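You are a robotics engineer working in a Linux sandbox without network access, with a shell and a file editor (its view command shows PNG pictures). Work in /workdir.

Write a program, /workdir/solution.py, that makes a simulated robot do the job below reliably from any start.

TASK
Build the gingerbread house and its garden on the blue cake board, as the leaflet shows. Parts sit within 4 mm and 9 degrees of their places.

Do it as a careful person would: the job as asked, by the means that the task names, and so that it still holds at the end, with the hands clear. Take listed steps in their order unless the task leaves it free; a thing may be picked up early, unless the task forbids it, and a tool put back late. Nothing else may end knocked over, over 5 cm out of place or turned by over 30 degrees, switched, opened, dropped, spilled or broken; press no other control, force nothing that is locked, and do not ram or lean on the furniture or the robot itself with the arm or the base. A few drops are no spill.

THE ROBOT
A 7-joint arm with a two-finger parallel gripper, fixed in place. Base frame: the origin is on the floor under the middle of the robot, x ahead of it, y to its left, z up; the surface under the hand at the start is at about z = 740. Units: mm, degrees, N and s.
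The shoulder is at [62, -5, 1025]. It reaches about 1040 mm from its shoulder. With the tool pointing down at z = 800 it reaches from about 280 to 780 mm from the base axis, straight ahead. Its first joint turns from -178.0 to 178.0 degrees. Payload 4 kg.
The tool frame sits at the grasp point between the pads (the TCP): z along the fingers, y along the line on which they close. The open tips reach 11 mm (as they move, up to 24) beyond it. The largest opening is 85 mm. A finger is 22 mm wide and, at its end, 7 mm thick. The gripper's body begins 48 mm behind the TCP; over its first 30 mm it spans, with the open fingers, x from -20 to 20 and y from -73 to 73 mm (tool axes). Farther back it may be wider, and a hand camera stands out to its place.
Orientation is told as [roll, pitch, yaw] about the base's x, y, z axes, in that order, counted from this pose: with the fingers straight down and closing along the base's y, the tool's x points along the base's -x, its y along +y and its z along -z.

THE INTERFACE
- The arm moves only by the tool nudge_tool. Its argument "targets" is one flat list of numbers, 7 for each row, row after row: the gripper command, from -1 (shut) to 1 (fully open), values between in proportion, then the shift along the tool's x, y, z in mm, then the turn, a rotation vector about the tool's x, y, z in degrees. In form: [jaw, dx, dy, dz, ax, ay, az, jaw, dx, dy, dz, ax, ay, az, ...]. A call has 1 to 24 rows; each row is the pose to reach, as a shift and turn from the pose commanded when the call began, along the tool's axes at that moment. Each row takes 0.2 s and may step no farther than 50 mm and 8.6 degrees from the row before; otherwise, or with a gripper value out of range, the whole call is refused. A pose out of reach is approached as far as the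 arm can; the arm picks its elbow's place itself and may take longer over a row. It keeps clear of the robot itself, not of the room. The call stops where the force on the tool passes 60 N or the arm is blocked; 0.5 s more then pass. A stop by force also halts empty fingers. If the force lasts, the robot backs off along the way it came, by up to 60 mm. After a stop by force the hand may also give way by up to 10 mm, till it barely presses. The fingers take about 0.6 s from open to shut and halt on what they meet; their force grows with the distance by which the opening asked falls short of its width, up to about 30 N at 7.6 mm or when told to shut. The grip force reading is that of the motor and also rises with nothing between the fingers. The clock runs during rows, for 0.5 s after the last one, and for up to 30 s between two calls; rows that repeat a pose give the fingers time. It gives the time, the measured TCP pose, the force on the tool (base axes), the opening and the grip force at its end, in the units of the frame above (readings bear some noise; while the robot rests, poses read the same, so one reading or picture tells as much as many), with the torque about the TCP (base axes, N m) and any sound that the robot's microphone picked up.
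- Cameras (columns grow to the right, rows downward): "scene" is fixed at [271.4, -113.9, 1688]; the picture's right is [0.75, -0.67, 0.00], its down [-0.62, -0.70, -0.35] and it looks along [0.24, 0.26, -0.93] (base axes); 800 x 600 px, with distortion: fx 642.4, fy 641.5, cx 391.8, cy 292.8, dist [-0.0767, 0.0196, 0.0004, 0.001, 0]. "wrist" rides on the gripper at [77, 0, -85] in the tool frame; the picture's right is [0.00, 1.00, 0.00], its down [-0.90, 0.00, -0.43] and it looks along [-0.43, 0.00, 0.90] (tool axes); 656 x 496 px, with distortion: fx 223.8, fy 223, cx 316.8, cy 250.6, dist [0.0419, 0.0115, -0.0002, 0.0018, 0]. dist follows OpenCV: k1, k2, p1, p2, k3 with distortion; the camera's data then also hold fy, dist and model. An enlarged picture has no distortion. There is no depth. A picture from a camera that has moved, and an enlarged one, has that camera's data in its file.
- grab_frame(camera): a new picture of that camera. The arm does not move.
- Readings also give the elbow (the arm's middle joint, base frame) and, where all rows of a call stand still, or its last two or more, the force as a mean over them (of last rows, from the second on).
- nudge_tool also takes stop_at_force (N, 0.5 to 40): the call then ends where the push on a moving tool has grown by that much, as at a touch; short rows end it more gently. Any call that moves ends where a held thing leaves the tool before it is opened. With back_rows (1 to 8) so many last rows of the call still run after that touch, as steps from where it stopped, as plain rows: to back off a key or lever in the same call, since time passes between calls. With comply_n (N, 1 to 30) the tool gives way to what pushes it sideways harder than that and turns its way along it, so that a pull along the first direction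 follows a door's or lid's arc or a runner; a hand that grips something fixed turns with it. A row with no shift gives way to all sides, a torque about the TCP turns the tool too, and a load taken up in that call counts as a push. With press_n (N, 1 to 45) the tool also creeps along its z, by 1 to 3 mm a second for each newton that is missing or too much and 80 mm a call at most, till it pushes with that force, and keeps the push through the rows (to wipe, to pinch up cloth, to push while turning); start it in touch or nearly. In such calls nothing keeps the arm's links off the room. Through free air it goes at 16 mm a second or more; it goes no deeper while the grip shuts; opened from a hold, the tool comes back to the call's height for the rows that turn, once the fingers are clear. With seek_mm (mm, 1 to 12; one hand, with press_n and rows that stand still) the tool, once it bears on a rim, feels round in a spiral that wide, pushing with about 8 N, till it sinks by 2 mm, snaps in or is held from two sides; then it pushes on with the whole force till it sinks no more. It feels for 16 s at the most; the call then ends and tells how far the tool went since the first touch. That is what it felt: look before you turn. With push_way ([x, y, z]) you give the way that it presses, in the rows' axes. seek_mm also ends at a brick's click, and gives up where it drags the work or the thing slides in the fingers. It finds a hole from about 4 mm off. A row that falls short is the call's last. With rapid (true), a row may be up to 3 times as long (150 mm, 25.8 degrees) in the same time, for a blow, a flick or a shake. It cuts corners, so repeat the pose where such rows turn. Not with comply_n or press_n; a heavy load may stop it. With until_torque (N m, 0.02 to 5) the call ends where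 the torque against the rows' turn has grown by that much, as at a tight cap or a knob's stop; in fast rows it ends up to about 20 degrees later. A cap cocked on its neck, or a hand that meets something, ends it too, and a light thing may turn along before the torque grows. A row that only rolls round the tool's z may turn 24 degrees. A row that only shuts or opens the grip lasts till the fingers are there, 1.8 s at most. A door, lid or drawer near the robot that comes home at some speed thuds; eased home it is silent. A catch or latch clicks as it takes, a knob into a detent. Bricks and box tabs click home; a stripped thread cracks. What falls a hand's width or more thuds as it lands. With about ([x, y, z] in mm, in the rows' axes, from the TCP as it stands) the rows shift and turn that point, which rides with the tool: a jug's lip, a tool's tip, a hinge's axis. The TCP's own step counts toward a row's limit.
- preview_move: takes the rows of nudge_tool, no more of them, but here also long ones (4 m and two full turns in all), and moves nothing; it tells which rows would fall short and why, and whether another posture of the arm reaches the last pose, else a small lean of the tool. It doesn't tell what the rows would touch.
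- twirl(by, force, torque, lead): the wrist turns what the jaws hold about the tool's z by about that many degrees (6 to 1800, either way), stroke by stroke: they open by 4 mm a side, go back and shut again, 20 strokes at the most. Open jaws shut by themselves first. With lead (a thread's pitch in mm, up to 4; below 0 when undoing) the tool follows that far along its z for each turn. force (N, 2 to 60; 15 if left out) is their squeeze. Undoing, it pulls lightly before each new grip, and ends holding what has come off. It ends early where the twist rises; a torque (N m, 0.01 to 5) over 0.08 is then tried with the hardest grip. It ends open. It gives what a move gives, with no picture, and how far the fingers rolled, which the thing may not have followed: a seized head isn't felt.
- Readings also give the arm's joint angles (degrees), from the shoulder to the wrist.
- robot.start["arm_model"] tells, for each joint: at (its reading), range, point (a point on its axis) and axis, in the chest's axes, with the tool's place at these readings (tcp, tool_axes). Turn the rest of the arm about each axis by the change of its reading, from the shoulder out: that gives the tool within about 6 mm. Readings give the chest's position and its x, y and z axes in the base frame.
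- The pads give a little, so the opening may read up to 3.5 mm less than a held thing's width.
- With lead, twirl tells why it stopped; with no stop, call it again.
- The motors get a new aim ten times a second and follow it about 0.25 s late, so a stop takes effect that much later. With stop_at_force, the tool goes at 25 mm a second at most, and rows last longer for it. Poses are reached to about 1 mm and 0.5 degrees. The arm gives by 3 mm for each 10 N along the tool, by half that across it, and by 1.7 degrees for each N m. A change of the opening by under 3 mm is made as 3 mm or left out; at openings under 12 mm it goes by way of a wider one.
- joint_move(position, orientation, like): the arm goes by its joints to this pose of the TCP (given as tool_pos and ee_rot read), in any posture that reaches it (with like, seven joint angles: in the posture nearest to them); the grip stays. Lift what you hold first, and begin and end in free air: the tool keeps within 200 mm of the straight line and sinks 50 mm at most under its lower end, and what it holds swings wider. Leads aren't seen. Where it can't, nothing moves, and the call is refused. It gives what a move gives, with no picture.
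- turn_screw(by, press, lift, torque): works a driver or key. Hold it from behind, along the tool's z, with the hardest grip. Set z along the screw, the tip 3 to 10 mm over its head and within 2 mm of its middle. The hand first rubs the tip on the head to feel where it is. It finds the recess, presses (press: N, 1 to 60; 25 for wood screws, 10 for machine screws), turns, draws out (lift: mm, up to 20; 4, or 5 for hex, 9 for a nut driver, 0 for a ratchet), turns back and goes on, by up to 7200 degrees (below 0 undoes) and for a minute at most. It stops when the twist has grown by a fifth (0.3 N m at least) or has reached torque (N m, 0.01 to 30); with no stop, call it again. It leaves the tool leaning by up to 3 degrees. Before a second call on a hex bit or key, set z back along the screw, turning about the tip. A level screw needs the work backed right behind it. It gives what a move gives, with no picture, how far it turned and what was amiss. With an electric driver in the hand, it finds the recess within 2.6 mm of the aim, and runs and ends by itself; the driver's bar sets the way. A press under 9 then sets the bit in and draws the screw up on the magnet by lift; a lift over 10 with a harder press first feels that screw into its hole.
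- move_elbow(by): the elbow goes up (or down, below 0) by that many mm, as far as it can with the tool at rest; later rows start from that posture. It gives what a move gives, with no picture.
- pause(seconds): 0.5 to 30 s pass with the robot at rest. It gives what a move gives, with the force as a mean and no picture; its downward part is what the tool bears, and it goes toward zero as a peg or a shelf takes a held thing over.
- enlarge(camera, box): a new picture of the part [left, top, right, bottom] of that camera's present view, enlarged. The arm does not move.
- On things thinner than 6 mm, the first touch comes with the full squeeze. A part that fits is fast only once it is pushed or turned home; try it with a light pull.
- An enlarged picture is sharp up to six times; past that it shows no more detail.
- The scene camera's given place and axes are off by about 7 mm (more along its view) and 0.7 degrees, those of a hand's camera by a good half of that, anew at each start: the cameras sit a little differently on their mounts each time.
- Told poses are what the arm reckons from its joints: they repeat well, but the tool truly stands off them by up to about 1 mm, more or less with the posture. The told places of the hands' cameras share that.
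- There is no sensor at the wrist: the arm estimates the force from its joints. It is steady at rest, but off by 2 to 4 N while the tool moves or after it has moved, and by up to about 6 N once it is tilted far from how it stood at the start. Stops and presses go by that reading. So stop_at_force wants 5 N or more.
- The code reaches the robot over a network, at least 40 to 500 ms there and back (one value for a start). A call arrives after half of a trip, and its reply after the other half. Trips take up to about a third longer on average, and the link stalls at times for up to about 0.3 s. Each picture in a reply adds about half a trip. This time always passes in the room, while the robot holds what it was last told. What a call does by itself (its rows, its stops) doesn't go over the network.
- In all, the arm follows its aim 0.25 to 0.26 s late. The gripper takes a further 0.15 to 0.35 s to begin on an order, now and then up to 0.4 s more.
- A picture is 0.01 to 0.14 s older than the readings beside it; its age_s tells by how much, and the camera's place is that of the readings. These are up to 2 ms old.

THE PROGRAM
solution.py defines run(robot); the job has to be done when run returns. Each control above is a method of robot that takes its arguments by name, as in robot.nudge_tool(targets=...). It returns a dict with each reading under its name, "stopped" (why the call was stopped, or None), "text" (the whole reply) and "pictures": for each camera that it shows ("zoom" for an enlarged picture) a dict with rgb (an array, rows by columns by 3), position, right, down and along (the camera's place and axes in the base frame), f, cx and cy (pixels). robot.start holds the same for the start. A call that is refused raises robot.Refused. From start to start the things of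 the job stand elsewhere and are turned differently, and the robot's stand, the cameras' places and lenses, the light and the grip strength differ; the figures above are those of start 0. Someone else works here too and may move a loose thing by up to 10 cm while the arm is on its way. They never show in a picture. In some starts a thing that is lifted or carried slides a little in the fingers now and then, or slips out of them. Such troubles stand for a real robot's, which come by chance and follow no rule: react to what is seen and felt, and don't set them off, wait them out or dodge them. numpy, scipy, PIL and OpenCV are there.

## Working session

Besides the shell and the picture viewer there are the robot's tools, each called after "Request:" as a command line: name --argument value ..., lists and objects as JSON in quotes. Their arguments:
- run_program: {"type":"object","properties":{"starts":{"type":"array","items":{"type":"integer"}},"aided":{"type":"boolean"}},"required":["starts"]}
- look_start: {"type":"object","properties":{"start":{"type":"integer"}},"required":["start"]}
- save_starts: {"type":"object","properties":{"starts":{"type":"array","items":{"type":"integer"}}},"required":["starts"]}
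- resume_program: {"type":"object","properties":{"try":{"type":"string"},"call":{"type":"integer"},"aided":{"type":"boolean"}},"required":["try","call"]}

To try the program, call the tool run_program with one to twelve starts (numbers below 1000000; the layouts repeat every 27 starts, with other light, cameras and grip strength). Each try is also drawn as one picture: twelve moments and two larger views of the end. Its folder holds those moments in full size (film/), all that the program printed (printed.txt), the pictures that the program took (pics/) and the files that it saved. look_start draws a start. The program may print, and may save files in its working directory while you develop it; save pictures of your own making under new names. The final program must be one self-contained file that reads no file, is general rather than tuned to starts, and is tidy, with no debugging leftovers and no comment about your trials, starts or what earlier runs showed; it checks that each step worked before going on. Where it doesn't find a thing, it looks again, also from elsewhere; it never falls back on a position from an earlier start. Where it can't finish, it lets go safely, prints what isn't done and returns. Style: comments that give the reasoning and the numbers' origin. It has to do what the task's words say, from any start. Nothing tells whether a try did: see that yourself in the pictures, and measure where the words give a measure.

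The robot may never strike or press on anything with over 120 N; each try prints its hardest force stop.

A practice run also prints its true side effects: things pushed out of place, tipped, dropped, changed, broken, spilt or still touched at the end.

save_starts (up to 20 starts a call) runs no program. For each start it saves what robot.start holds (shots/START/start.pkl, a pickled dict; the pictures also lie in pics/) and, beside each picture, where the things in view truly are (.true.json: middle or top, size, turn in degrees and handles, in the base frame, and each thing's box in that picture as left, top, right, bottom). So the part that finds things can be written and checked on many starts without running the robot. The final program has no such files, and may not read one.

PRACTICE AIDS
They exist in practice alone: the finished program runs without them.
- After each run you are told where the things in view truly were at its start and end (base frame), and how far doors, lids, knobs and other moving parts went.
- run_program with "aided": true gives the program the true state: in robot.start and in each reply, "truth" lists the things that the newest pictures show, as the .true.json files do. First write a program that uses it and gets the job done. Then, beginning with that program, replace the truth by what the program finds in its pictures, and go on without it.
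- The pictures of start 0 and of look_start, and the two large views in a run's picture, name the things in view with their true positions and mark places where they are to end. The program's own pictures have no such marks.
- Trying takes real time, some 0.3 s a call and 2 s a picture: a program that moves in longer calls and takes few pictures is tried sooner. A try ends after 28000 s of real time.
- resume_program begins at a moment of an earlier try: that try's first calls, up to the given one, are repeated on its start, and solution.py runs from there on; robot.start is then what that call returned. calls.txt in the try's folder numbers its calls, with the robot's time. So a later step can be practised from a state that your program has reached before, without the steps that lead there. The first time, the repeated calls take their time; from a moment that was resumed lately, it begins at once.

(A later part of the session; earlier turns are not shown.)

Request:
resume_program --try "runs/073_start1047" --call 287 --aided true

```text
start 1047: the program ran to its end; ended at 690 s after 2 calls; force stops 0; side effects: none; picture: runs/076_start1047/film.png
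truly, at the start (base frame, mm): blue cake board middle [317.0, 463.0, 754.0], turned -49.0 degrees; gingerbread window gable middle [242.0, 720.0, 803.0], turned -44.0 degrees; gingerbread door gable middle [273.0, 753.0, 803.0], turned -44.0 degrees; gingerbread side piece middle [87.0, 557.0, 781.0], turned -44.0 degrees; gingerbread side piece middle [118.0, 590.0, 781.0], turned -44.0 degrees; gingerbread roof piece middle [492.0, 325.0, 762.0], turned 45.0 degrees; gingerbread roof piece middle [557.0, 390.0, 762.0], turned 45.0 degrees; gingerbread chimney middle [612.0, 446.0, 768.0], turned -45.0 degrees; forked tree half middle [180.0, 655.0, 783.0], turned -44.0 degrees; pointed tree half middle [211.0, 688.0, 793.0], turned -44.0 degrees; gingerbread figure middle [149.0, 622.0, 783.0], turned -44.0 degrees; red lollipop middle [645.0, 411.0, 784.0], turned -45.0 degrees; yellow lollipop middle [581.0, 479.0, 784.0], turned -45.0 degrees; gingerbread fence middle [418.0, 251.0, 766.0], turned -45.0 degrees; gingerbread fence middle [448.0, 281.0, 766.0], turned -45.0 degrees; flat holder middle [517.0, 350.0, 752.0], turned -45.0 degrees
truly, at the end (base frame, mm): blue cake board middle [317.0, 463.0, 754.0], turned -49.0 degrees; gingerbread window gable middle [387.0, 523.0, 807.0], turned -49.0 degrees; gingerbread door gable middle [327.0, 472.0, 807.0], turned -49.0 degrees; gingerbread roof piece middle [332.0, 525.0, 847.0], turned 131.0 degrees; gingerbread roof piece middle [381.0, 469.0, 847.0], turned 131.0 degrees; gingerbread chimney middle [356.0, 497.0, 875.0], turned 131.0 degrees; forked tree half middle [236.0, 508.0, 787.0], turned -49.0 degrees; pointed tree half middle [236.0, 508.0, 797.0], turned -139.0 degrees; gingerbread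 figure middle [349.0, 381.0, 787.0], turned -49.0 degrees; red lollipop middle [260.0, 443.0, 788.0], turned -4.0 degrees; yellow lollipop middle [291.0, 406.0, 788.0], turned -34.0 degrees; gingerbread fence middle [197.0, 453.0, 770.0], turned 131.0 degrees; gingerbread fence middle [291.0, 345.0, 770.0], turned 131.0 degrees
('gingerbread fence', -72) 1.2 mm, turn 0, tilt 0
('gingerbread fence', 72) 1.0 mm, turn 0, tilt 0
('gingerbread side piece', -44) 1.8 mm, turn 0, tilt 0
('gingerbread side piece', 44) 1.4 mm, turn 0, tilt 0
('red lollipop', -24) 2.5 mm, turn 0, tilt 5
('yellow lollipop', 24) 2.2 mm, turn 0, tilt 6
```

Request:
resume_program --try "runs/073_start1049" --call 254 --aided true

```text
start 1049: the program ran to its end; ended at 588 s after 2 calls; force stops 0; side effects: none; picture: runs/077_start1049/film.png
truly, at the start (base frame, mm): blue cake board middle [489.0, 215.0, 754.0], turned -92.0 degrees; gingerbread window gable middle [556.0, 440.0, 803.0], turned -90.0 degrees; gingerbread door gable middle [601.0, 440.0, 803.0], turned -90.0 degrees; gingerbread side piece middle [331.0, 439.0, 781.0], turned -90.0 degrees; gingerbread side piece middle [376.0, 439.0, 781.0], turned -90.0 degrees; gingerbread roof piece middle [408.0, -6.0, 762.0], turned -1.0 degrees; gingerbread roof piece middle [500.0, -7.0, 762.0], turned -1.0 degrees; gingerbread chimney middle [578.0, -8.0, 768.0], turned -91.0 degrees; forked tree half middle [466.0, 440.0, 783.0], turned -90.0 degrees; pointed tree half middle [511.0, 440.0, 793.0], turned -90.0 degrees; gingerbread figure middle [421.0, 439.0, 783.0], turned -90.0 degrees; red lollipop middle [577.0, -56.0, 784.0], turned -91.0 degrees; yellow lollipop middle [580.0, 37.0, 784.0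], turned -91.0 degrees; gingerbread fence middle [303.0, -5.0, 766.0], turned -91.0 degrees; gingerbread fence middle [345.0, -5.0, 766.0], turned -91.0 degrees; slotted holder middle [466.0, 440.0, 749.0], turned -90.0 degrees
truly, at the end (base frame, mm): blue cake board middle [489.0, 215.0, 754.0], turned -92.0 degrees; gingerbread window gable middle [580.0, 211.0, 807.0], turned -92.0 degrees; gingerbread door gable middle [502.0, 214.0, 807.0], turned -92.0 degrees; gingerbread roof piece middle [543.0, 250.0, 847.0], turned -92.0 degrees; gingerbread roof piece middle [539.0, 175.0, 847.0], turned 88.0 degrees; gingerbread chimney middle [541.0, 213.0, 875.0], turned -92.0 degrees; forked tree half middle [461.0, 304.0, 787.0], turned -92.0 degrees; pointed tree half middle [461.0, 304.0, 797.0], turned 178.0 degrees; gingerbread figure middle [456.0, 134.0, 787.0], turned -92.0 degrees; red lollipop middle [433.0, 240.0, 788.0], turned -47.0 degrees; yellow lollipop middle [431.0, 192.0, 788.0], turned -63.0 degrees; gingerbread fence middle [394.0, 292.0, 770.0], turned 88.0 degrees; gingerbread fence middle [388.0, 147.0, 770.0], turned 88.0 degrees; slotted holder middle [466.0, 440.0, 749.0], turned -90.0 degrees
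('gingerbread fence', -72) 1.7 mm, turn 0, tilt 0
('gingerbread fence', 72) 0.8 mm, turn 0, tilt 0
('gingerbread side piece', -44) 0.5 mm, turn 0, tilt 0
('gingerbread side piece', 44) 0.5 mm, turn 0, tilt 0
('red lollipop', -24) 1.5 mm, turn 0, tilt 4
('yellow lollipop', 24) 1.3 mm, turn 0, tilt 3
```

```bash
cd /workdir && cp bak/solution_final_070.py solution.py && md5sum solution.py && python -m py_compile solution.py && echo ok
```

```text
3337f55b787a4a697399a66c3efd1308  solution.py
ok
```

Request:
run_program --starts '[1050,1051,1052,1053]'

```text
start 1050: the program ran to its end; ended at 746 s after 313 calls; force stops 0; side effects: none; picture: runs/078_start1050/film.png
truly, at the start (base frame, mm): blue cake board middle [253.0, 566.0, 754.0], turned -128.0 degrees; gingerbread window gable middle [138.0, 774.0, 803.0], turned -43.0 degrees; gingerbread door gable middle [168.0, 807.0, 803.0], turned -43.0 degrees; gingerbread side piece middle [-15.0, 609.0, 781.0], turned -43.0 degrees; gingerbread side piece middle [16.0, 642.0, 781.0], turned -43.0 degrees; gingerbread roof piece middle [386.0, 361.0, 762.0], turned 45.0 degrees; gingerbread roof piece middle [451.0, 426.0, 762.0], turned 45.0 degrees; gingerbread chimney middle [506.0, 481.0, 768.0], turned -45.0 degrees; forked tree half middle [77.0, 708.0, 783.0], turned -43.0 degrees; pointed tree half middle [107.0, 741.0, 793.0], turned -43.0 degrees; gingerbread figure middle [46.0, 675.0, 783.0], turned -43.0 degrees; red lollipop middle [465.0, 555.0, 748.0], turned -58.0 degrees; yellow lollipop middle [436.0, 524.0, 752.0], turned -147.0 degrees; gingerbread fence middle [312.0, 286.0, 766.0], turned -45.0 degrees; gingerbread fence middle [341.0, 316.0, 766.0], turned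 -45.0 degrees; flat holder middle [411.0, 385.0, 752.0], turned -45.0 degrees
truly, at the end (base frame, mm): blue cake board middle [253.0, 566.0, 754.0], turned -128.0 degrees; gingerbread window gable middle [324.0, 509.0, 807.0], turned -128.0 degrees; gingerbread door gable middle [264.0, 558.0, 807.0], turned -128.0 degrees; gingerbread roof piece middle [316.0, 563.0, 847.0], turned 51.0 degrees; gingerbread roof piece middle [271.0, 504.0, 847.0], turned 51.0 degrees; forked tree half middle [282.0, 654.0, 787.0], turned -129.0 degrees; pointed tree half middle [282.0, 654.0, 797.0], turned -39.0 degrees; gingerbread figure middle [178.0, 519.0, 787.0], turned -128.0 degrees; red lollipop middle [221.0, 621.0, 788.0], turned 111.0 degrees; yellow lollipop middle [191.0, 581.0, 788.0], turned 131.0 degrees; gingerbread fence middle [221.0, 682.0, 770.0], turned -129.0 degrees; gingerbread fence middle [131.0, 570.0, 770.0], turned -128.0 degrees; slotted holder middle [77.0, 708.0, 749.0], turned -43.0 degrees; flat holder middle [411.0, 385.0, 752.0], turned -45.0 degrees; dolly peg middle [-72.0, 707.0, 747.0], turned -40.0 degrees; dolly peg middle [-105.0, 741.0, 747.0], turned -45.0 degrees
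All parts are in their places.

start 1051: the program ran to its end; ended at 558 s after 271 calls; force stops 0; side effects: none; picture: runs/078_start1051/film.png
truly, at the start (base frame, mm): blue cake board middle [461.0, 269.0, 754.0], turned 173.0 degrees; gingerbread window gable middle [553.0, 491.0, 803.0], turned -89.0 degrees; gingerbread door gable middle [598.0, 492.0, 803.0], turned -89.0 degrees; gingerbread side piece middle [328.0, 487.0, 781.0], turned -89.0 degrees; gingerbread side piece middle [373.0, 488.0, 781.0], turned -89.0 degrees; gingerbread roof piece middle [421.0, 48.0, 762.0], turned -1.0 degrees; gingerbread roof piece middle [513.0, 45.0, 762.0], turned -1.0 degrees; gingerbread chimney middle [591.0, 44.0, 768.0], turned -91.0 degrees; forked tree half middle [463.0, 490.0, 783.0], turned -89.0 degrees; pointed tree half middle [508.0, 490.0, 793.0], turned -89.0 degrees; gingerbread figure middle [418.0, 489.0, 783.0], turned -89.0 degrees; red lollipop middle [589.0, -4.0, 784.0], turned -91.0 degrees; yellow lollipop middle [593.0, 89.0, 784.0], turned -91.0 degrees; gingerbread fence middle [316.0, 50.0, 766.0], turned -91.0 degrees; gingerbread fence middle [358.0, 49.0, 766.0], turned -91.0 degrees; flat holder middle [456.0, 47.0, 752.0], turned -91.0 degrees
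truly, at the end (base frame, mm): blue cake board middle [461.0, 269.0, 754.0], turned 173.0 degrees; gingerbread window gable middle [449.0, 179.0, 807.0], turned 173.0 degrees; gingerbread door gable middle [459.0, 256.0, 807.0], turned 173.0 degrees; gingerbread side piece middle [411.0, 223.0, 785.0], turned -98.0 degrees; gingerbread roof piece middle [491.0, 213.0, 847.0], turned 173.0 degrees; gingerbread roof piece middle [417.0, 223.0, 847.0], turned -7.0 degrees; gingerbread chimney middle [454.0, 218.0, 875.0], turned 173.0 degrees; forked tree half middle [552.0, 290.0, 787.0], turned 173.0 degrees; pointed tree half middle [552.0, 290.0, 797.0], turned -98.0 degrees; gingerbread figure middle [383.0, 310.0, 787.0], turned 173.0 degrees; red lollipop middle [492.0, 324.0, 788.0], turned -52.0 degrees; yellow lollipop middle [444.0, 329.0, 788.0], turned -67.0 degrees; gingerbread fence middle [546.0, 357.0, 770.0], turned 172.0 degrees; gingerbread fence middle [403.0, 376.0, 770.0], turned 172.0 degrees; flat holder middle [455.0, 47.0, 752.0], turned -91.0 degrees; peg block middle [330.0, -130.0, 760.0], turned -90.0 degrees
All parts are in their places.

start 1052: the program ran to its end; ended at 524 s after 263 calls; force stops 0; side effects: none; picture: runs/078_start1052/film.png
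truly, at the start (base frame, mm): blue cake board middle [541.0, 259.0, 754.0], turned -84.0 degrees; gingerbread window gable middle [603.0, 488.0, 803.0], turned -90.0 degrees; gingerbread door gable middle [648.0, 488.0, 803.0], turned -90.0 degrees; gingerbread side piece middle [378.0, 488.0, 781.0], turned -90.0 degrees; gingerbread side piece middle [423.0, 488.0, 781.0], turned -90.0 degrees; gingerbread roof piece middle [478.0, 32.0, 762.0], turned 0.0 degrees; gingerbread roof piece middle [570.0, 32.0, 762.0], turned 0.0 degrees; gingerbread chimney middle [648.0, 32.0, 768.0], turned -90.0 degrees; forked tree half middle [513.0, 488.0, 783.0], turned -90.0 degrees; pointed tree half middle [558.0, 488.0, 793.0], turned -90.0 degrees; gingerbread figure middle [468.0, 488.0, 783.0], turned -90.0 degrees; red lollipop middle [647.0, -15.0, 784.0], turned -90.0 degrees; yellow lollipop middle [650.0, 77.0, 784.0], turned -90.0 degrees; gingerbread fence middle [373.0, 32.0, 766.0], turned -90.0 degrees; gingerbread fence middle [415.0, 32.0, 766.0], turned -90.0 degrees; flat holder middle [513.0, 32.0, 752.0], turned -90.0 degrees
truly, at the end (base frame, mm): blue cake board middle [541.0, 259.0, 754.0], turned -84.0 degrees; gingerbread window gable middle [631.0, 268.0, 807.0], turned -84.0 degrees; gingerbread door gable middle [553.0, 259.0, 807.0], turned -84.0 degrees; gingerbread side piece middle [587.0, 308.0, 785.0], turned -174.0 degrees; gingerbread side piece middle [597.0, 220.0, 785.0], turned -174.0 degrees; gingerbread roof piece middle [589.0, 301.0, 847.0], turned 96.0 degrees; gingerbread roof piece middle [596.0, 226.0, 847.0], turned 96.0 degrees; gingerbread chimney middle [592.0, 263.0, 875.0], turned -84.0 degrees; forked tree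 half middle [499.0, 342.0, 787.0], turned -84.0 degrees; pointed tree half middle [499.0, 341.0, 797.0], turned -174.0 degrees; gingerbread figure middle [520.0, 173.0, 787.0], turned -84.0 degrees; red lollipop middle [478.0, 277.0, 788.0], turned -54.0 degrees; yellow lollipop middle [486.0, 228.0, 788.0], turned -114.0 degrees; gingerbread fence middle [436.0, 319.0, 770.0], turned -84.0 degrees; gingerbread fence middle [450.0, 177.0, 770.0], turned -84.0 degrees; peg block middle [380.0, -130.0, 760.0], turned -90.0 degrees
All parts are in their places.

start 1053: the program ran to its end; ended at 538 s after 211 calls; force stops 0; side effects: roof broken; picture: runs/078_start1053/film.png
truly, at the start (base frame, mm): blue cake board middle [528.0, 159.0, 754.0], turned -86.0 degrees; gingerbread window gable middle [572.0, 387.0, 803.0], turned -90.0 degrees; gingerbread door gable middle [617.0, 387.0, 803.0], turned -90.0 degrees; gingerbread side piece middle [347.0, 389.0, 781.0], turned -90.0 degrees; gingerbread side piece middle [392.0, 389.0, 781.0], turned -90.0 degrees; gingerbread roof piece middle [428.0, -68.0, 762.0], turned 0.0 degrees; gingerbread roof piece middle [520.0, -68.0, 762.0], turned 0.0 degrees; gingerbread chimney middle [655.0, -57.0, 751.0], turned 106.0 degrees; forked tree half middle [482.0, 388.0, 783.0], turned -90.0 degrees; pointed tree half middle [527.0, 388.0, 793.0], turned -90.0 degrees; gingerbread figure middle [437.0, 388.0, 783.0], turned -90.0 degrees; red lollipop middle [582.0, -93.0, 758.0], turned -14.0 degrees; yellow lollipop middle [600.0, -23.0, 784.0], turned -90.0 degrees; gingerbread fence middle [323.0, -68.0, 766.0], turned -90.0 degrees; gingerbread fence middle [365.0, -68.0, 766.0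], turned -90.0 degrees; flat holder middle [463.0, -68.0, 752.0], turned -90.0 degrees
truly, at the end (base frame, mm): blue cake board middle [528.0, 159.0, 754.0], turned -86.0 degrees; gingerbread window gable middle [619.0, 166.0, 807.0], turned -86.0 degrees; gingerbread door gable middle [541.0, 159.0, 807.0], turned -86.0 degrees; gingerbread side piece middle [577.0, 207.0, 785.0], turned -176.0 degrees; gingerbread side piece middle [583.0, 119.0, 785.0], turned -176.0 degrees; gingerbread roof piece middle [-10900.0, -7950.0, -59988.0], turned 0.0 degrees; gingerbread roof piece middle [520.0, -68.0, 762.0], turned 0.0 degrees; gingerbread chimney middle [655.0, -57.0, 751.0], turned 106.0 degrees; forked tree half middle [482.0, 388.0, 783.0], turned -90.0 degrees; pointed tree half middle [527.0, 388.0, 793.0], turned -90.0 degrees; gingerbread figure middle [437.0, 388.0, 783.0], turned -90.0 degrees; red lollipop middle [584.0, -94.0, 757.0], turned -14.0 degrees; yellow lollipop middle [600.0, -23.0, 784.0], turned -90.0 degrees; gingerbread fence middle [323.0, -68.0, 766.0], turned -90.0 degrees; gingerbread fence middle [365.0, -68.0, 766.0], turned -90.0 degrees
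left roof: the fingers didn't close on it
left roof: it isn't where it was
left roof: it isn't to be seen
left roof: it isn't to be seen
left roof: it isn't to be seen
left roof: it isn't to be seen
left roof: it isn't to be seen
left roof: it isn't to be seen
Stopped: too many setbacks. Not in place: left roof, right roof, chimney, forked tree half, pointed tree half, red lollipop, yellow lollipop, figure, left fence, right fence.
```

View /workdir/runs/078_start1053/film.png

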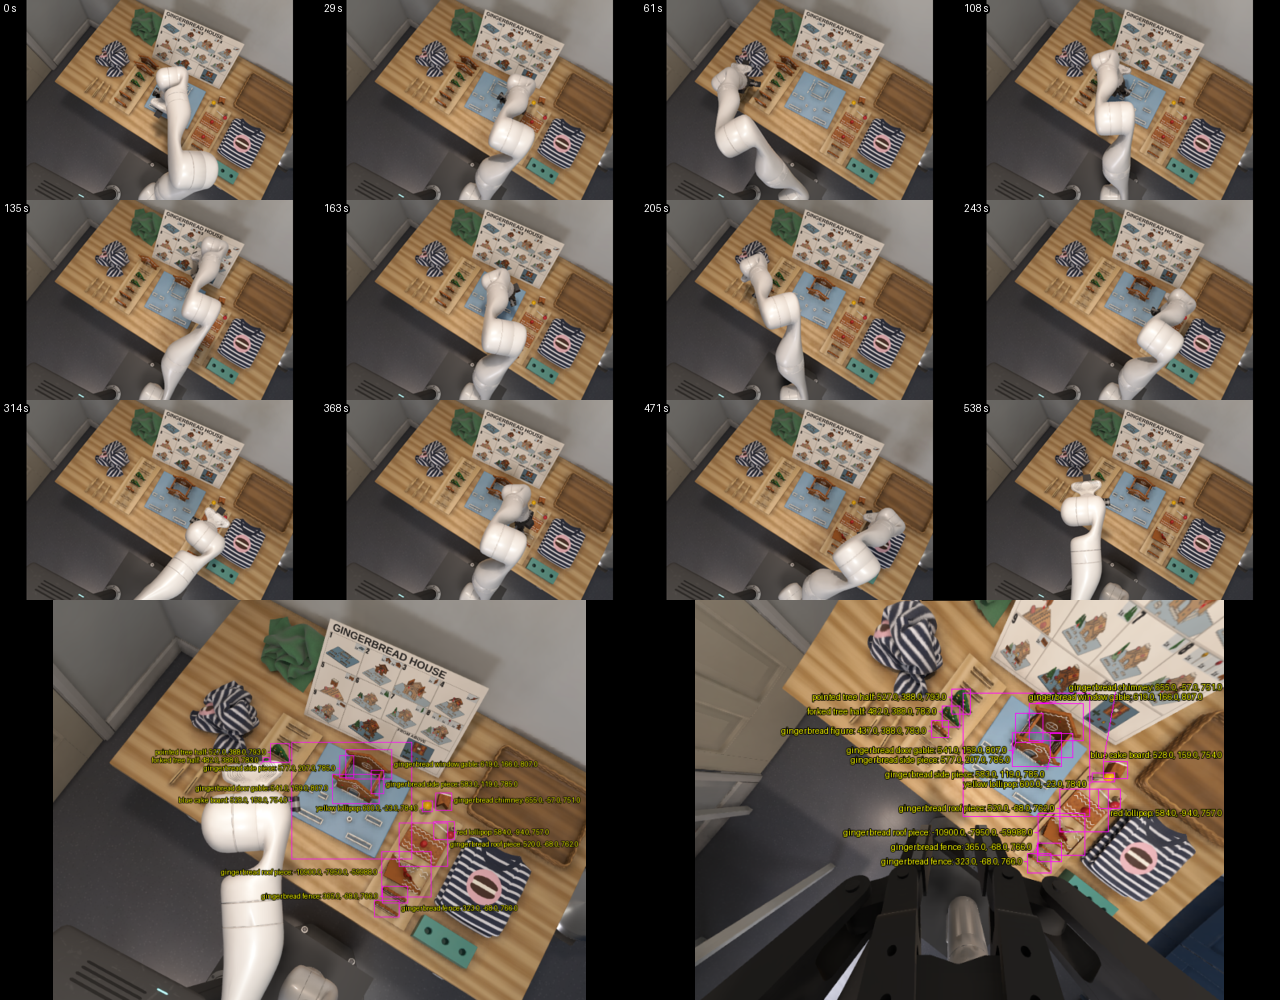

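View /workdir/runs/078_start1050/film.png

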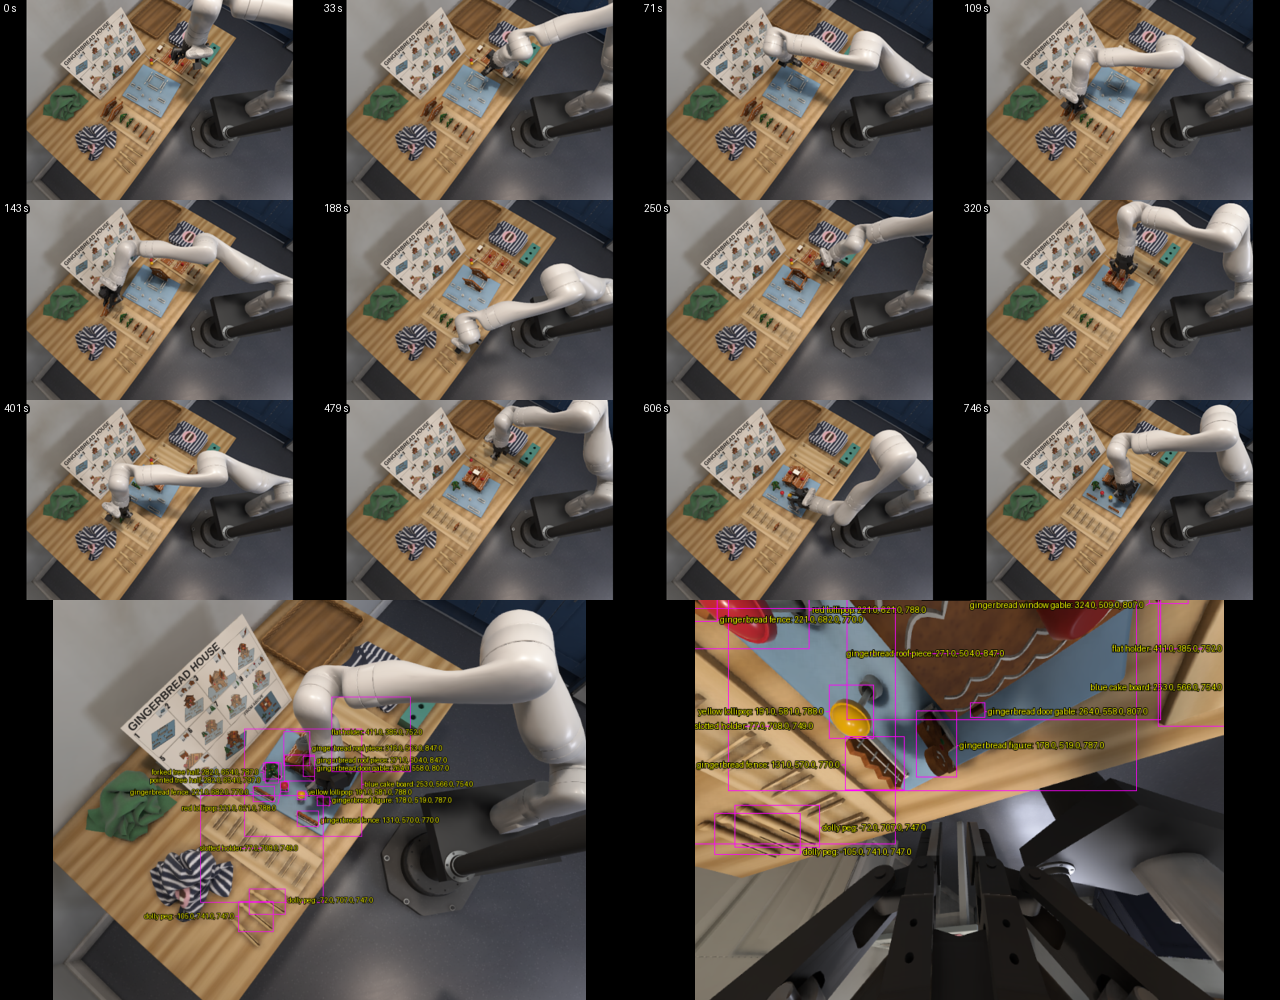

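```bash
cd /workdir && sed -n 60,125p runs/078_start1053/calls.txt; ls runs/078_start1053/pics | grep png | sed -n 20,60p | tr '\n' ' '; grep -n "didn't close" solution.py
```

```text
60 168.4 s nudge_tool
61 168.5 s enlarge
62 171.6 s nudge_tool
63 172.8 s nudge_tool
64 176.1 s nudge_tool
65 179.4 s nudge_tool
66 179.5 s enlarge
67 182.1 s nudge_tool
68 182.2 s enlarge
69 186.4 s nudge_tool
70 190.0 s nudge_tool
71 191.3 s nudge_tool
72 193.3 s nudge_tool
73 193.5 s enlarge
74 197.3 s nudge_tool
75 200.6 s nudge_tool
76 200.8 s enlarge
77 205.4 s nudge_tool
78 205.5 s enlarge
79 208.6 s nudge_tool
80 210.0 s nudge_tool
81 213.5 s nudge_tool
82 217.0 s nudge_tool
83 217.1 s enlarge
84 219.7 s nudge_tool
85 219.8 s enlarge
86 224.0 s nudge_tool
87 227.6 s nudge_tool
88 229.1 s nudge_tool
89 231.2 s nudge_tool
90 231.3 s enlarge
91 237.0 s nudge_tool
92 237.2 s enlarge
93 243.4 s nudge_tool
94 247.0 s nudge_tool
95 247.2 s enlarge
96 250.2 s nudge_tool
97 251.3 s nudge_tool
98 252.5 s nudge_tool
99 255.4 s nudge_tool
100 256.7 s nudge_tool
101 257.9 s nudge_tool
102 259.6 s nudge_tool
103 260.8 s nudge_tool
104 262.1 s nudge_tool
105 263.4 s nudge_tool
106 264.6 s nudge_tool
107 265.9 s nudge_tool
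108 267.1 s nudge_tool
109 268.2 s nudge_tool
110 269.4 s nudge_tool
111 270.3 s nudge_tool
112 272.4 s nudge_tool
113 276.1 s nudge_tool
114 276.2 s enlarge
115 278.6 s nudge_tool
116 278.8 s enlarge
117 281.7 s nudge_tool
118 281.9 s enlarge
119 292.6 s nudge_tool
120 292.7 s enlarge
121 295.0 s nudge_tool
122 295.1 s enlarge
123 300.8 s nudge_tool
124 301.0 s enlarge
125 304.4 s nudge_tool
066_zoom.png 068_zoom.png 073_zoom.png 076_zoom.png 078_zoom.png 084_zoom.png 087_zoom.png 093_zoom.png 096_zoom.png 099_zoom.png 105_zoom.png 107_zoom.png 113_zoom.png 115_zoom.png 119_zoom.png 140_zoom.png 142_zoom.png 144_zoom.png 147_zoom.png 149_zoom.png 151_zoom.png 153_zoom.png 156_zoom.png 158_zoom.png 160_zoom.png 163_zoom.png 165_zoom.png 167_zoom.png 169_zoom.png 172_zoom.png 175_zoom.png 177_zoom.png 180_zoom.png 182_zoom.png 184_zoom.png 186_zoom.png 190_zoom.png 192_zoom.png 194_zoom.png 196_zoom.png 199_zoom.png 2236:            raise Setback("the fingers didn't close on it")
```

```bash
cd /workdir && sed -n 2170,2262p solution.py; grep -n "def pinch\|def jaw\|def close\|HOLDING\|class Hold\|^FACES\|^ENDS\|^BLOCK\|^BALL\|^ROD\|^KNOB" solution.py; ls runs/078_start1053/pics | grep png | sed -n 24,40p | tr '\n' ' '
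```

```text
        return move

    def loose(self, part):
        """The other parts that aren't built in yet, nearest first."""
        bench = self.bench
        parts = [p for p in bench.parts if p is not part and p.T is not None and not bench.in_place(p)]
        return sorted(parts, key=lambda p: apart(p.T, part.T)[0])

    def blocker(self, part):
        """A loose part that is where this one is to go, or None."""
        points = apply(self.bench.board.T @ part.goal, part.solid.skin(3)[0])
        return next((p for p in self.loose(part) if p.solid.distance(apply(inv(p.T), points), 5).min() < 1.5), None)

    def hindrance(self, part, cost):
        """A loose part nearby without which this one's move would cost much less, or None."""
        for other in self.loose(part)[:3] if cost > AWKWARD else []:
            T, other.T = other.T, None
            freed = self.plan(part, cost - 2 * REGRIP)
            other.T = T
            if freed and self.aside(other, cost - 2 * REGRIP):
                return other
        return None

    def entry(self, part, target):
        """The tool's poses along that way into the held part's place which suits the arm best."""
        bench, chain = self.bench, self.arm.chain

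        def cost(tools):
            q, reached = chain.solve(tools, roll=170)
            hand = apply(tools, hand_points(round(bench.grip.width))).reshape(-1, 3)
            return not reached.all(), -min(room(hand, bench.around()), 3), np.abs(q[:, 5:] - [1.2, 0]).max(0).sum()

        return min((target @ np.array(way) @ inv(bench.in_hand) for way in part.entries), key=cost, default=[])


# ------------------------------------------------------------------ building

TOUCH = 8.0        # N; the force reading itself wanders by up to 4 N while the arm moves
HOLDING = 0.45     # N; empty fingers read 0.3 N at most, and a gentle grip may relax to under 1 N
TRIES = 16         # moves, setbacks and recoveries allowed for one part


class Builder:
    def __init__(self, robot):
        self.arm = Arm(robot)
        self.bench = Bench(self.arm)
        self.finder, self.planner = Finder(self.bench), Planner(self.bench)
        self.jolted = False       # the held part may have shifted in the fingers
        self.doubts = collections.Counter()
        self.checked = False      # nothing has been touched since the last look at everything

    def take(self, part, grip):
        """Check on a part from just before it, and pick it up."""
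        arm, bench = self.arm, self.bench
        arm.asked = grip.wide
        bench.travel(part.T @ grip.T @ STANDOFF)
        view = bench.look(bounds(part.solid, part.T, 15))
        seen = self.finder.confirm(part, view)
        if not seen:
            part.base = None
            raise Setback("it isn't where it was")
        tool = part.T @ grip.T
        bench.grip, part.base = grip, None
        self.jolted = self.checked = False
        arm.follow([tool @ STANDOFF @ pose(15 * Z), tool], 10, stop_at_force=TOUCH)
        if not arm.pinch(grip.width, grip.contact.steps, grip.contact.firm):
            raise Setback("the fingers didn't close on it")
        bench.held, bench.trued = part, False
        bench.gripped = bench.in_hand = inv(arm.T) @ part.T

    def target(self, part, move):
        """Where the part is to go. If it has to fit other parts, it follows them as they stand, 55 mm up."""
        place = move.place
        if move.base is self.bench.board and part.guides:
            offsets = [apply(inv(move.base.T) @ g.T, 55 * Z) - apply(g.goal, 55 * Z) for g in part.guides]
            place = shifted(place, np.mean(offsets, 0).clip(-2.5, 2.5) * part.follows)
        return move.base.T @ place

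    def aim(self, part, move, height):
        """The tool's pose that has the held part so high over its place."""
        return shifted(self.target(part, move), height * Z) @ inv(self.bench.in_hand)

    def sight(self, part, move):
        """Measure the held part and its place in one picture, so that the camera's errors cancel."""
        bench, finder = self.bench, self.finder
        place = move.base.T @ move.place
        view = bench.look(np.r_[bounds(part.solid, place, 25), bounds(part.solid, self.arm.T @ bench.in_hand)])
        seen = finder.check_hold(view)
        if self.arm.squeeze < HOLDING:
            raise Setback("it has slipped out of the fingers")
        # A part that can't be made out is taken anew, unless that has been tried before.
        if not seen and move.base is bench.board and self.doubts[part] < 2:
            self.doubts[part] += 1
1051:    def jaw(self, opening):
1055:    def pinch(self, width, shortfalls, firm):
1094:FACES = Contact((0.75, 0.85, 0.95), (0.3, 0.4, 0.3))
1095:ENDS = Contact(np.arange(-0.5, 2.7, 0.25), (1, 4, 1))
1096:BLOCK = Contact(np.arange(0.9, 2.2, 0.2), (0.5, 3, 0.5))
1097:KNOB = Contact(BLOCK.steps, (1, 3, 3), 2.2)          # it tapers upward, and a roof is heavy
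1098:BALL = Contact((2.0, 2.5, 3.0, 3.5), (3, 4, 3))      # boiled sugar takes a firmer grip
1099:ROD = Contact((0.75, 1.25, 2.0), (1, 3, 1))
2208:HOLDING = 0.45     # N; empty fingers read 0.3 N at most, and a gentle grip may relax to under 1 N
2258:        if self.arm.squeeze < HOLDING:
2342:            if arm.squeeze < HOLDING:
078_zoom.png 084_zoom.png 087_zoom.png 093_zoom.png 096_zoom.png 099_zoom.png 105_zoom.png 107_zoom.png 113_zoom.png 115_zoom.png 119_zoom.png 140_zoom.png 142_zoom.png 144_zoom.png 147_zoom.png 149_zoom.png 151_zoom.png 
```

```bash
cd /workdir && sed -n 960,1135p solution.py; sed -n 1243,1296p solution.py; ls -la runs/078_start1053/pics | head -80 | awk '{print $9}' | grep png | tr '\n' ' '
```

```text
            Jt = np.swapaxes(J, 1, 2)
            step = (drift + J @ np.linalg.solve(Jt @ J + 1e-3 * np.eye(6), error - Jt @ drift))[..., 0]
            q += step * np.minimum(1, 0.4 / np.abs(step).max(1, keepdims=True).clip(1e-9))
            q[:, :6] = q[:, :6].clip(self.low[:6], self.high[:6])
            q[:, 6] = (q[:, 6] + np.pi) % (2 * np.pi) - np.pi
        reached = np.linalg.norm(error[..., 0], axis=1) * 300 < 1 + slack
        return q, reached & (np.abs(q[:, 6]) < np.radians(roll)) & (self.stretch(T) < slack)


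class Arm:
    """The robot's controls, and what it last told of itself."""

    def __init__(self, robot):
        self.robot, self.chain = robot, Chain(robot.start)
        self.note(robot.start)
        self.asked = min(85.0, self.opening)
        self.lens = robot.start["pictures"]["wrist"]
        self.told_camera = inv(self.T) @ camera_pose(self.lens)
        self.mount, self.cast = np.eye(4), np.zeros(2)
        self.balks = 0            # how often the arm itself couldn't follow a path
        self.cramped = False      # it is in a posture from which it couldn't go on

    @property
    def camera(self):
        """The hand camera's true pose in the tool frame."""
        return self.told_camera @ self.mount

    def note(self, reply, aim=None):
        """Keep the readings, and the commanded pose from which the next rows will count.

        The tool ends about 0.3 mm and 0.15 degrees off that pose, at random. Chasing this
        error only makes the arm hunt, so within three times as much the reading corrects
        the aim by a small share only. After a stop, the reading is all there is to go by.
        """
        roll, pitch, yaw = reply["ee_rot"]
        self.T = pose(reply["tool_pos"], roll, pitch, yaw) @ DOWN
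        self.q = np.radians(reply["joint angles"])
        self.opening, self.squeeze = reply["opening"], reply["grasp_force"]
        self.stopped = reply.get("stopped")
        self.aim = self.T
        if aim is not None and not self.stopped:
            usual, kept = np.repeat([0.9, 0.45], 3), np.repeat([0.8, 0.93], 3)
            self.aim = self.T @ twist(untwist(inv(self.T) @ aim).clip(-usual, usual) * kept)

    def call(self, control, **arguments):
        try:
            return getattr(self.robot, control)(**arguments)
        except self.robot.Refused as refusal:
            raise Setback(f"{control} was refused: {refusal}") from refusal

    def send(self, poses, **options):
        rows = [[2 * self.asked / 85 - 1, *untwist(inv(self.aim) @ T)] for T in poses]
        self.note(self.call("nudge_tool", targets=np.ravel(rows).tolist(), **options), poses[-1])

    def follow(self, path, stride=40, **options):
        """Go through the poses in straight lines, at most stride mm and 7.5 degrees a row."""
        poses = [self.aim]
        for B in path:
            A = poses[-1]
            distance, turn = apart(A, B)
            rows = int(max(distance / stride, turn / 7.5)) + 1
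            poses += [between(A, B, (k + 1) / rows) for k in range(rows)]
        # The first and last steps are halved, so as not to jolt what is held.
        poses[0] = between(poses[0], poses[1], 0.5)
        poses[-1:] = [between(poses[-2], poses[-1], 0.7), poses[-1], poses[-1]]
        for batch in np.array_split(poses, -(-len(poses) // 24)):
            self.send(batch, **options)
            if self.stopped and "blocked" not in self.stopped:
                raise Setback(f"the arm was stopped: {self.stopped}")
            distance, turn = apart(self.T, batch[-1])
            if self.stopped or distance > 8 or turn > 1.5:
                self.balks, self.cramped = self.balks + 1, True
                raise Setback(f"the arm fell short of its aim: {self.stopped or 'no reason given'}")

    def raise_elbow(self):
        """Over many moves the elbow drifts to one side, which uses up the joints' range."""
        if abs(np.degrees(self.q[2])) > 30:
            with contextlib.suppress(Setback):
                self.note(self.call("move_elbow", by=200), self.aim)

    def unwind(self, T):
        """If the arm is cramped or wound far from its plain posture, go to T by the joints to end
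        in that posture. For free air only. If that is refused, the arm works as it is."""
        plain = self.chain.solve([self.T, T])[0]
        if self.cramped or np.degrees(np.abs(self.q - plain[0])[:6].max()) > 45:
            self.cramped = False
            angles = Rotation.from_matrix((T @ DOWN)[:3, :3]).as_euler("xyz", degrees=True)
            with contextlib.suppress(Setback):
                self.note(self.call("joint_move", position=T[:3, 3].tolist(), orientation=angles.tolist(),
                                    like=np.degrees(plain[1]).tolist()))

    def jaw(self, opening):
        self.asked = float(np.clip(opening, 0, 85))
        self.send([self.aim])

    def pinch(self, width, shortfalls, firm):
        """Close on a thing of this width with 2 to 5 N; False if it isn't what was expected.

        The pads' give keeps the squeeze that low while the opening asked lies 0.7 to 1 mm under
        the width. Beyond that come 20 N, which snap gingerbread, so the ask goes down in small
        steps. Changes of under 3 mm aren't made as asked, so each try starts from the open hand.
        """
        wide = self.asked
        for short in shortfalls:
            self.jaw(width - short)
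            if self.squeeze > (1.2 if short == shortfalls[-1] else firm):
                return abs(self.opening - width) < 2
            self.jaw(wide)
        return False

    def look(self, points, margin):
        """An enlarged hand picture of the part of the view that holds these points."""
        lens = self.lens
        p = apply(inv(self.T @ self.camera), points)
        p = p[:, :2] / p[:, 2:].clip(20)
        p *= 1 + lens["dist"][0] * np.sum(p ** 2, 1, keepdims=True).clip(0, 3)
        uv = p * lens["f"] + (lens["cx"], lens["cy"])
        size = np.array(lens["rgb"].shape[1::-1])
        low, high = (uv.min(0) - margin).clip(0, size), (uv.max(0) + margin).clip(0, size)
        half = size / 2 * np.clip(((high - low) / size).max(), 1 / 5, 1)
        middle = ((low + high) / 2).clip(half, size - half)
        box = np.r_[middle - half, middle + half].round().astype(int)
        picture = self.call("enlarge", camera="wrist", box=box.tolist())["pictures"]["zoom"]
        view = View(picture, camera_pose(picture) @ self.mount, self.cast)
        return view


# ------------------------------------------------------------------ the parts and the ways to hold them

# What the pads close on. steps tells by how much the opening asked falls short of the width,
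# one try after the other; where the width between the pads is less sure, the tries begin
# earlier and go on longer. play is how far the part may turn in the fingers about the tool's
# x, y and z, and firm is the squeeze (N) that is enough.
Contact = collections.namedtuple("Contact", "steps play firm", defaults=[1.7])
FACES = Contact((0.75, 0.85, 0.95), (0.3, 0.4, 0.3))
ENDS = Contact(np.arange(-0.5, 2.7, 0.25), (1, 4, 1))
BLOCK = Contact(np.arange(0.9, 2.2, 0.2), (0.5, 3, 0.5))
KNOB = Contact(BLOCK.steps, (1, 3, 3), 2.2)          # it tapers upward, and a roof is heavy
BALL = Contact((2.0, 2.5, 3.0, 3.5), (3, 4, 3))      # boiled sugar takes a firmer grip
ROD = Contact((0.75, 1.25, 2.0), (1, 3, 1))


class Grip:
    """The tool's pose in a part's frame, the width between the pads, and how much to avoid it."""

    def __init__(self, T, width, contact, cost, touch, spare):
        self.T, self.width, self.contact, self.cost = T, width, contact, cost
        self.wide = min(85, round(width + spare))     # the opening on the way in and out
        self.pivot = shifted(np.eye(4), touch)        # the middle of the contact, in the tool frame
        self.blind = 0.0                              # a further cost where the part has to be aimed


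def grips(point, closing, width, contact, tilts, bites, offsets=(0,), cost=0.0, way=-Z, spare=11):
    """Grips on a point, closing along an axis. The tool comes along way, tilted about that
    axis; its tips reach bite past the point, with the pads shifted sideways by offset."""
    found = []
    for y, tilt in itertools.product((closing, -closing), tilts):
        z = np.cos(np.radians(tilt)) * way + np.sin(np.radians(tilt)) * np.cross(y, way)
        axes = np.c_[np.cross(y, z), y, z]
        for bite, offset in itertools.product(bites, offsets):
            T, touch = np.eye(4), np.array([-offset, 0, tip(width) - bite])
            T[:3, :3], T[:3, 3] = axes, point - axes @ touch
            extra = (min(abs(tilt), 70) / 60) ** 2 + 0.3 * (bites[0] - bite) + 0.1 * abs(offset)
            found.append(Grip(T, width, contact, cost + extra, touch, spare))
    return found


def level_axes(step):
    return [pose(z=yaw)[:3, 0] for yaw in range(0, 180, step)]


def either_way(*tilts):
    return sorted({*tilts, *(-t for t in tilts)})


class Kind:
def chimney_kind():
    ways = (BLOCK, either_way(0, 20, 35, 45, 55, 70, 90, 110, 125, 135, 160, 180), [8, 5], [0, -5, 5])
    held = grips(23 * Z, Y, 22, *ways) + grips(23 * Z, X, 32, *ways, cost=0.5)
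    stances = [np.eye(4), pose((0, 0, 11), x=90), pose((0, 0, 16), y=90), pose((0, 0, 36.5), x=180)]
    return Kind(CHIMNEY, held, stances, [28, 15])


def roof_kind():
    """A roof is laid on by its knob. One that has fallen on the knob is first taken like
    a plate and stood on edge in a slot, where the knob can be had from above at a slant."""
    held, middle, width = [], ROOF_THICK / 2 * Z, 2 * ROOF.high[0]
    for way in (X, -X, Y, -Y):
        # The finger tips stay 5 mm short of the knob.
        edge = middle - way * (ROOF.high - 10)
        held += grips(edge, Z, ROOF_THICK, FACES, either_way(0, 15, 30), [11, 8], cost=2, way=way)
    held += end_grips(middle, width, Y) + end_grips(middle, width, -Y) + askew_grips(width, ROOF_THICK)
    for grip in held:
        grip.blind = np.inf
    for axis in level_axes(30):
        knob = (17 * Z, axis, 17.7, KNOB)
        held += grips(*knob, either_way(0, 15, 30), [7.5, 5.5, 3.5])
        held += grips(*knob, either_way(45), [5.5, 3.5], [-4, 4], cost=2)
    # Upside down, it rests on the knob's rim and on a long or a short edge.
    stances = [np.eye(4), pose((0, 0, 23.7), y=180 - 32.7), pose((0, 0, 25.2), x=180 - 21.3)]
    edgewise = [pose(height * Z, x=90, z=facing) @ pose(-middle, z=spin)
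                for height, spin in zip(ROOF.high, (90, 0)) for facing in (0, 180)]
    return Kind(ROOF, held, stances, [26, 13], steady=stances[:1], edgewise=edgewise)


# A side piece has only 1.4 mm to spare at each gable, and a corner that caught on one would
# lever it over. Turned by 28 degrees it has 3.8 mm. It is turned back once it is 10 mm down
# between them, where a touch only nudges them apart.
SIDELONG = [[pose(83 * Z, z=turn), pose(52 * Z, z=turn), pose(52 * Z), pose(49 * Z)] for turn in (-28, 28)]


def corner_first(half):
    """The ways into a slot with a block (7.4 mm high) at each end, for a plate with a foot of
    this half length. There is only 1.4 mm to spare, and a corner that lands on a block swings
    farther onto it. So one corner goes down first, 2 mm inside, and is slid up to its block,
    which leaves all the room to the other one."""
    ways = []
    for end in (-1, 1):
        corner = pose(end * half * X)
        tipped = corner @ pose(y=end * np.degrees(np.arcsin(6.5 / (2 * half)))) @ inv(corner)
        way = [shifted(tipped, (end * x, 0, z)) for x, z in ((-2, 12), (-2, 3.5), (1.2, 3.5))]
        way.append(pose((end * 1.2, 0, 2)))
        # A repeated pose keeps the lagging arm from cutting a corner.
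        ways.append(np.repeat(way, 2, 0))
    return ways


class Thing:
    """A solid with its pose, once found, and the thing that it rests on and moves with."""

000_scene.png 000_wrist.png 006_zoom.png 008_zoom.png 011_zoom.png 014_zoom.png 016_zoom.png 020_zoom.png 026_zoom.png 029_zoom.png 032_zoom.png 036_zoom.png 038_zoom.png 042_zoom.png 049_zoom.png 051_zoom.png 056_zoom.png 059_zoom.png 061_zoom.png 066_zoom.png 068_zoom.png 073_zoom.png 076_zoom.png 078_zoom.png 084_zoom.png 087_zoom.png 093_zoom.png 096_zoom.png 099_zoom.png 105_zoom.png 107_zoom.png 113_zoom.png 115_zoom.png 119_zoom.png 140_zoom.png 142_zoom.png 144_zoom.png 147_zoom.png 
```

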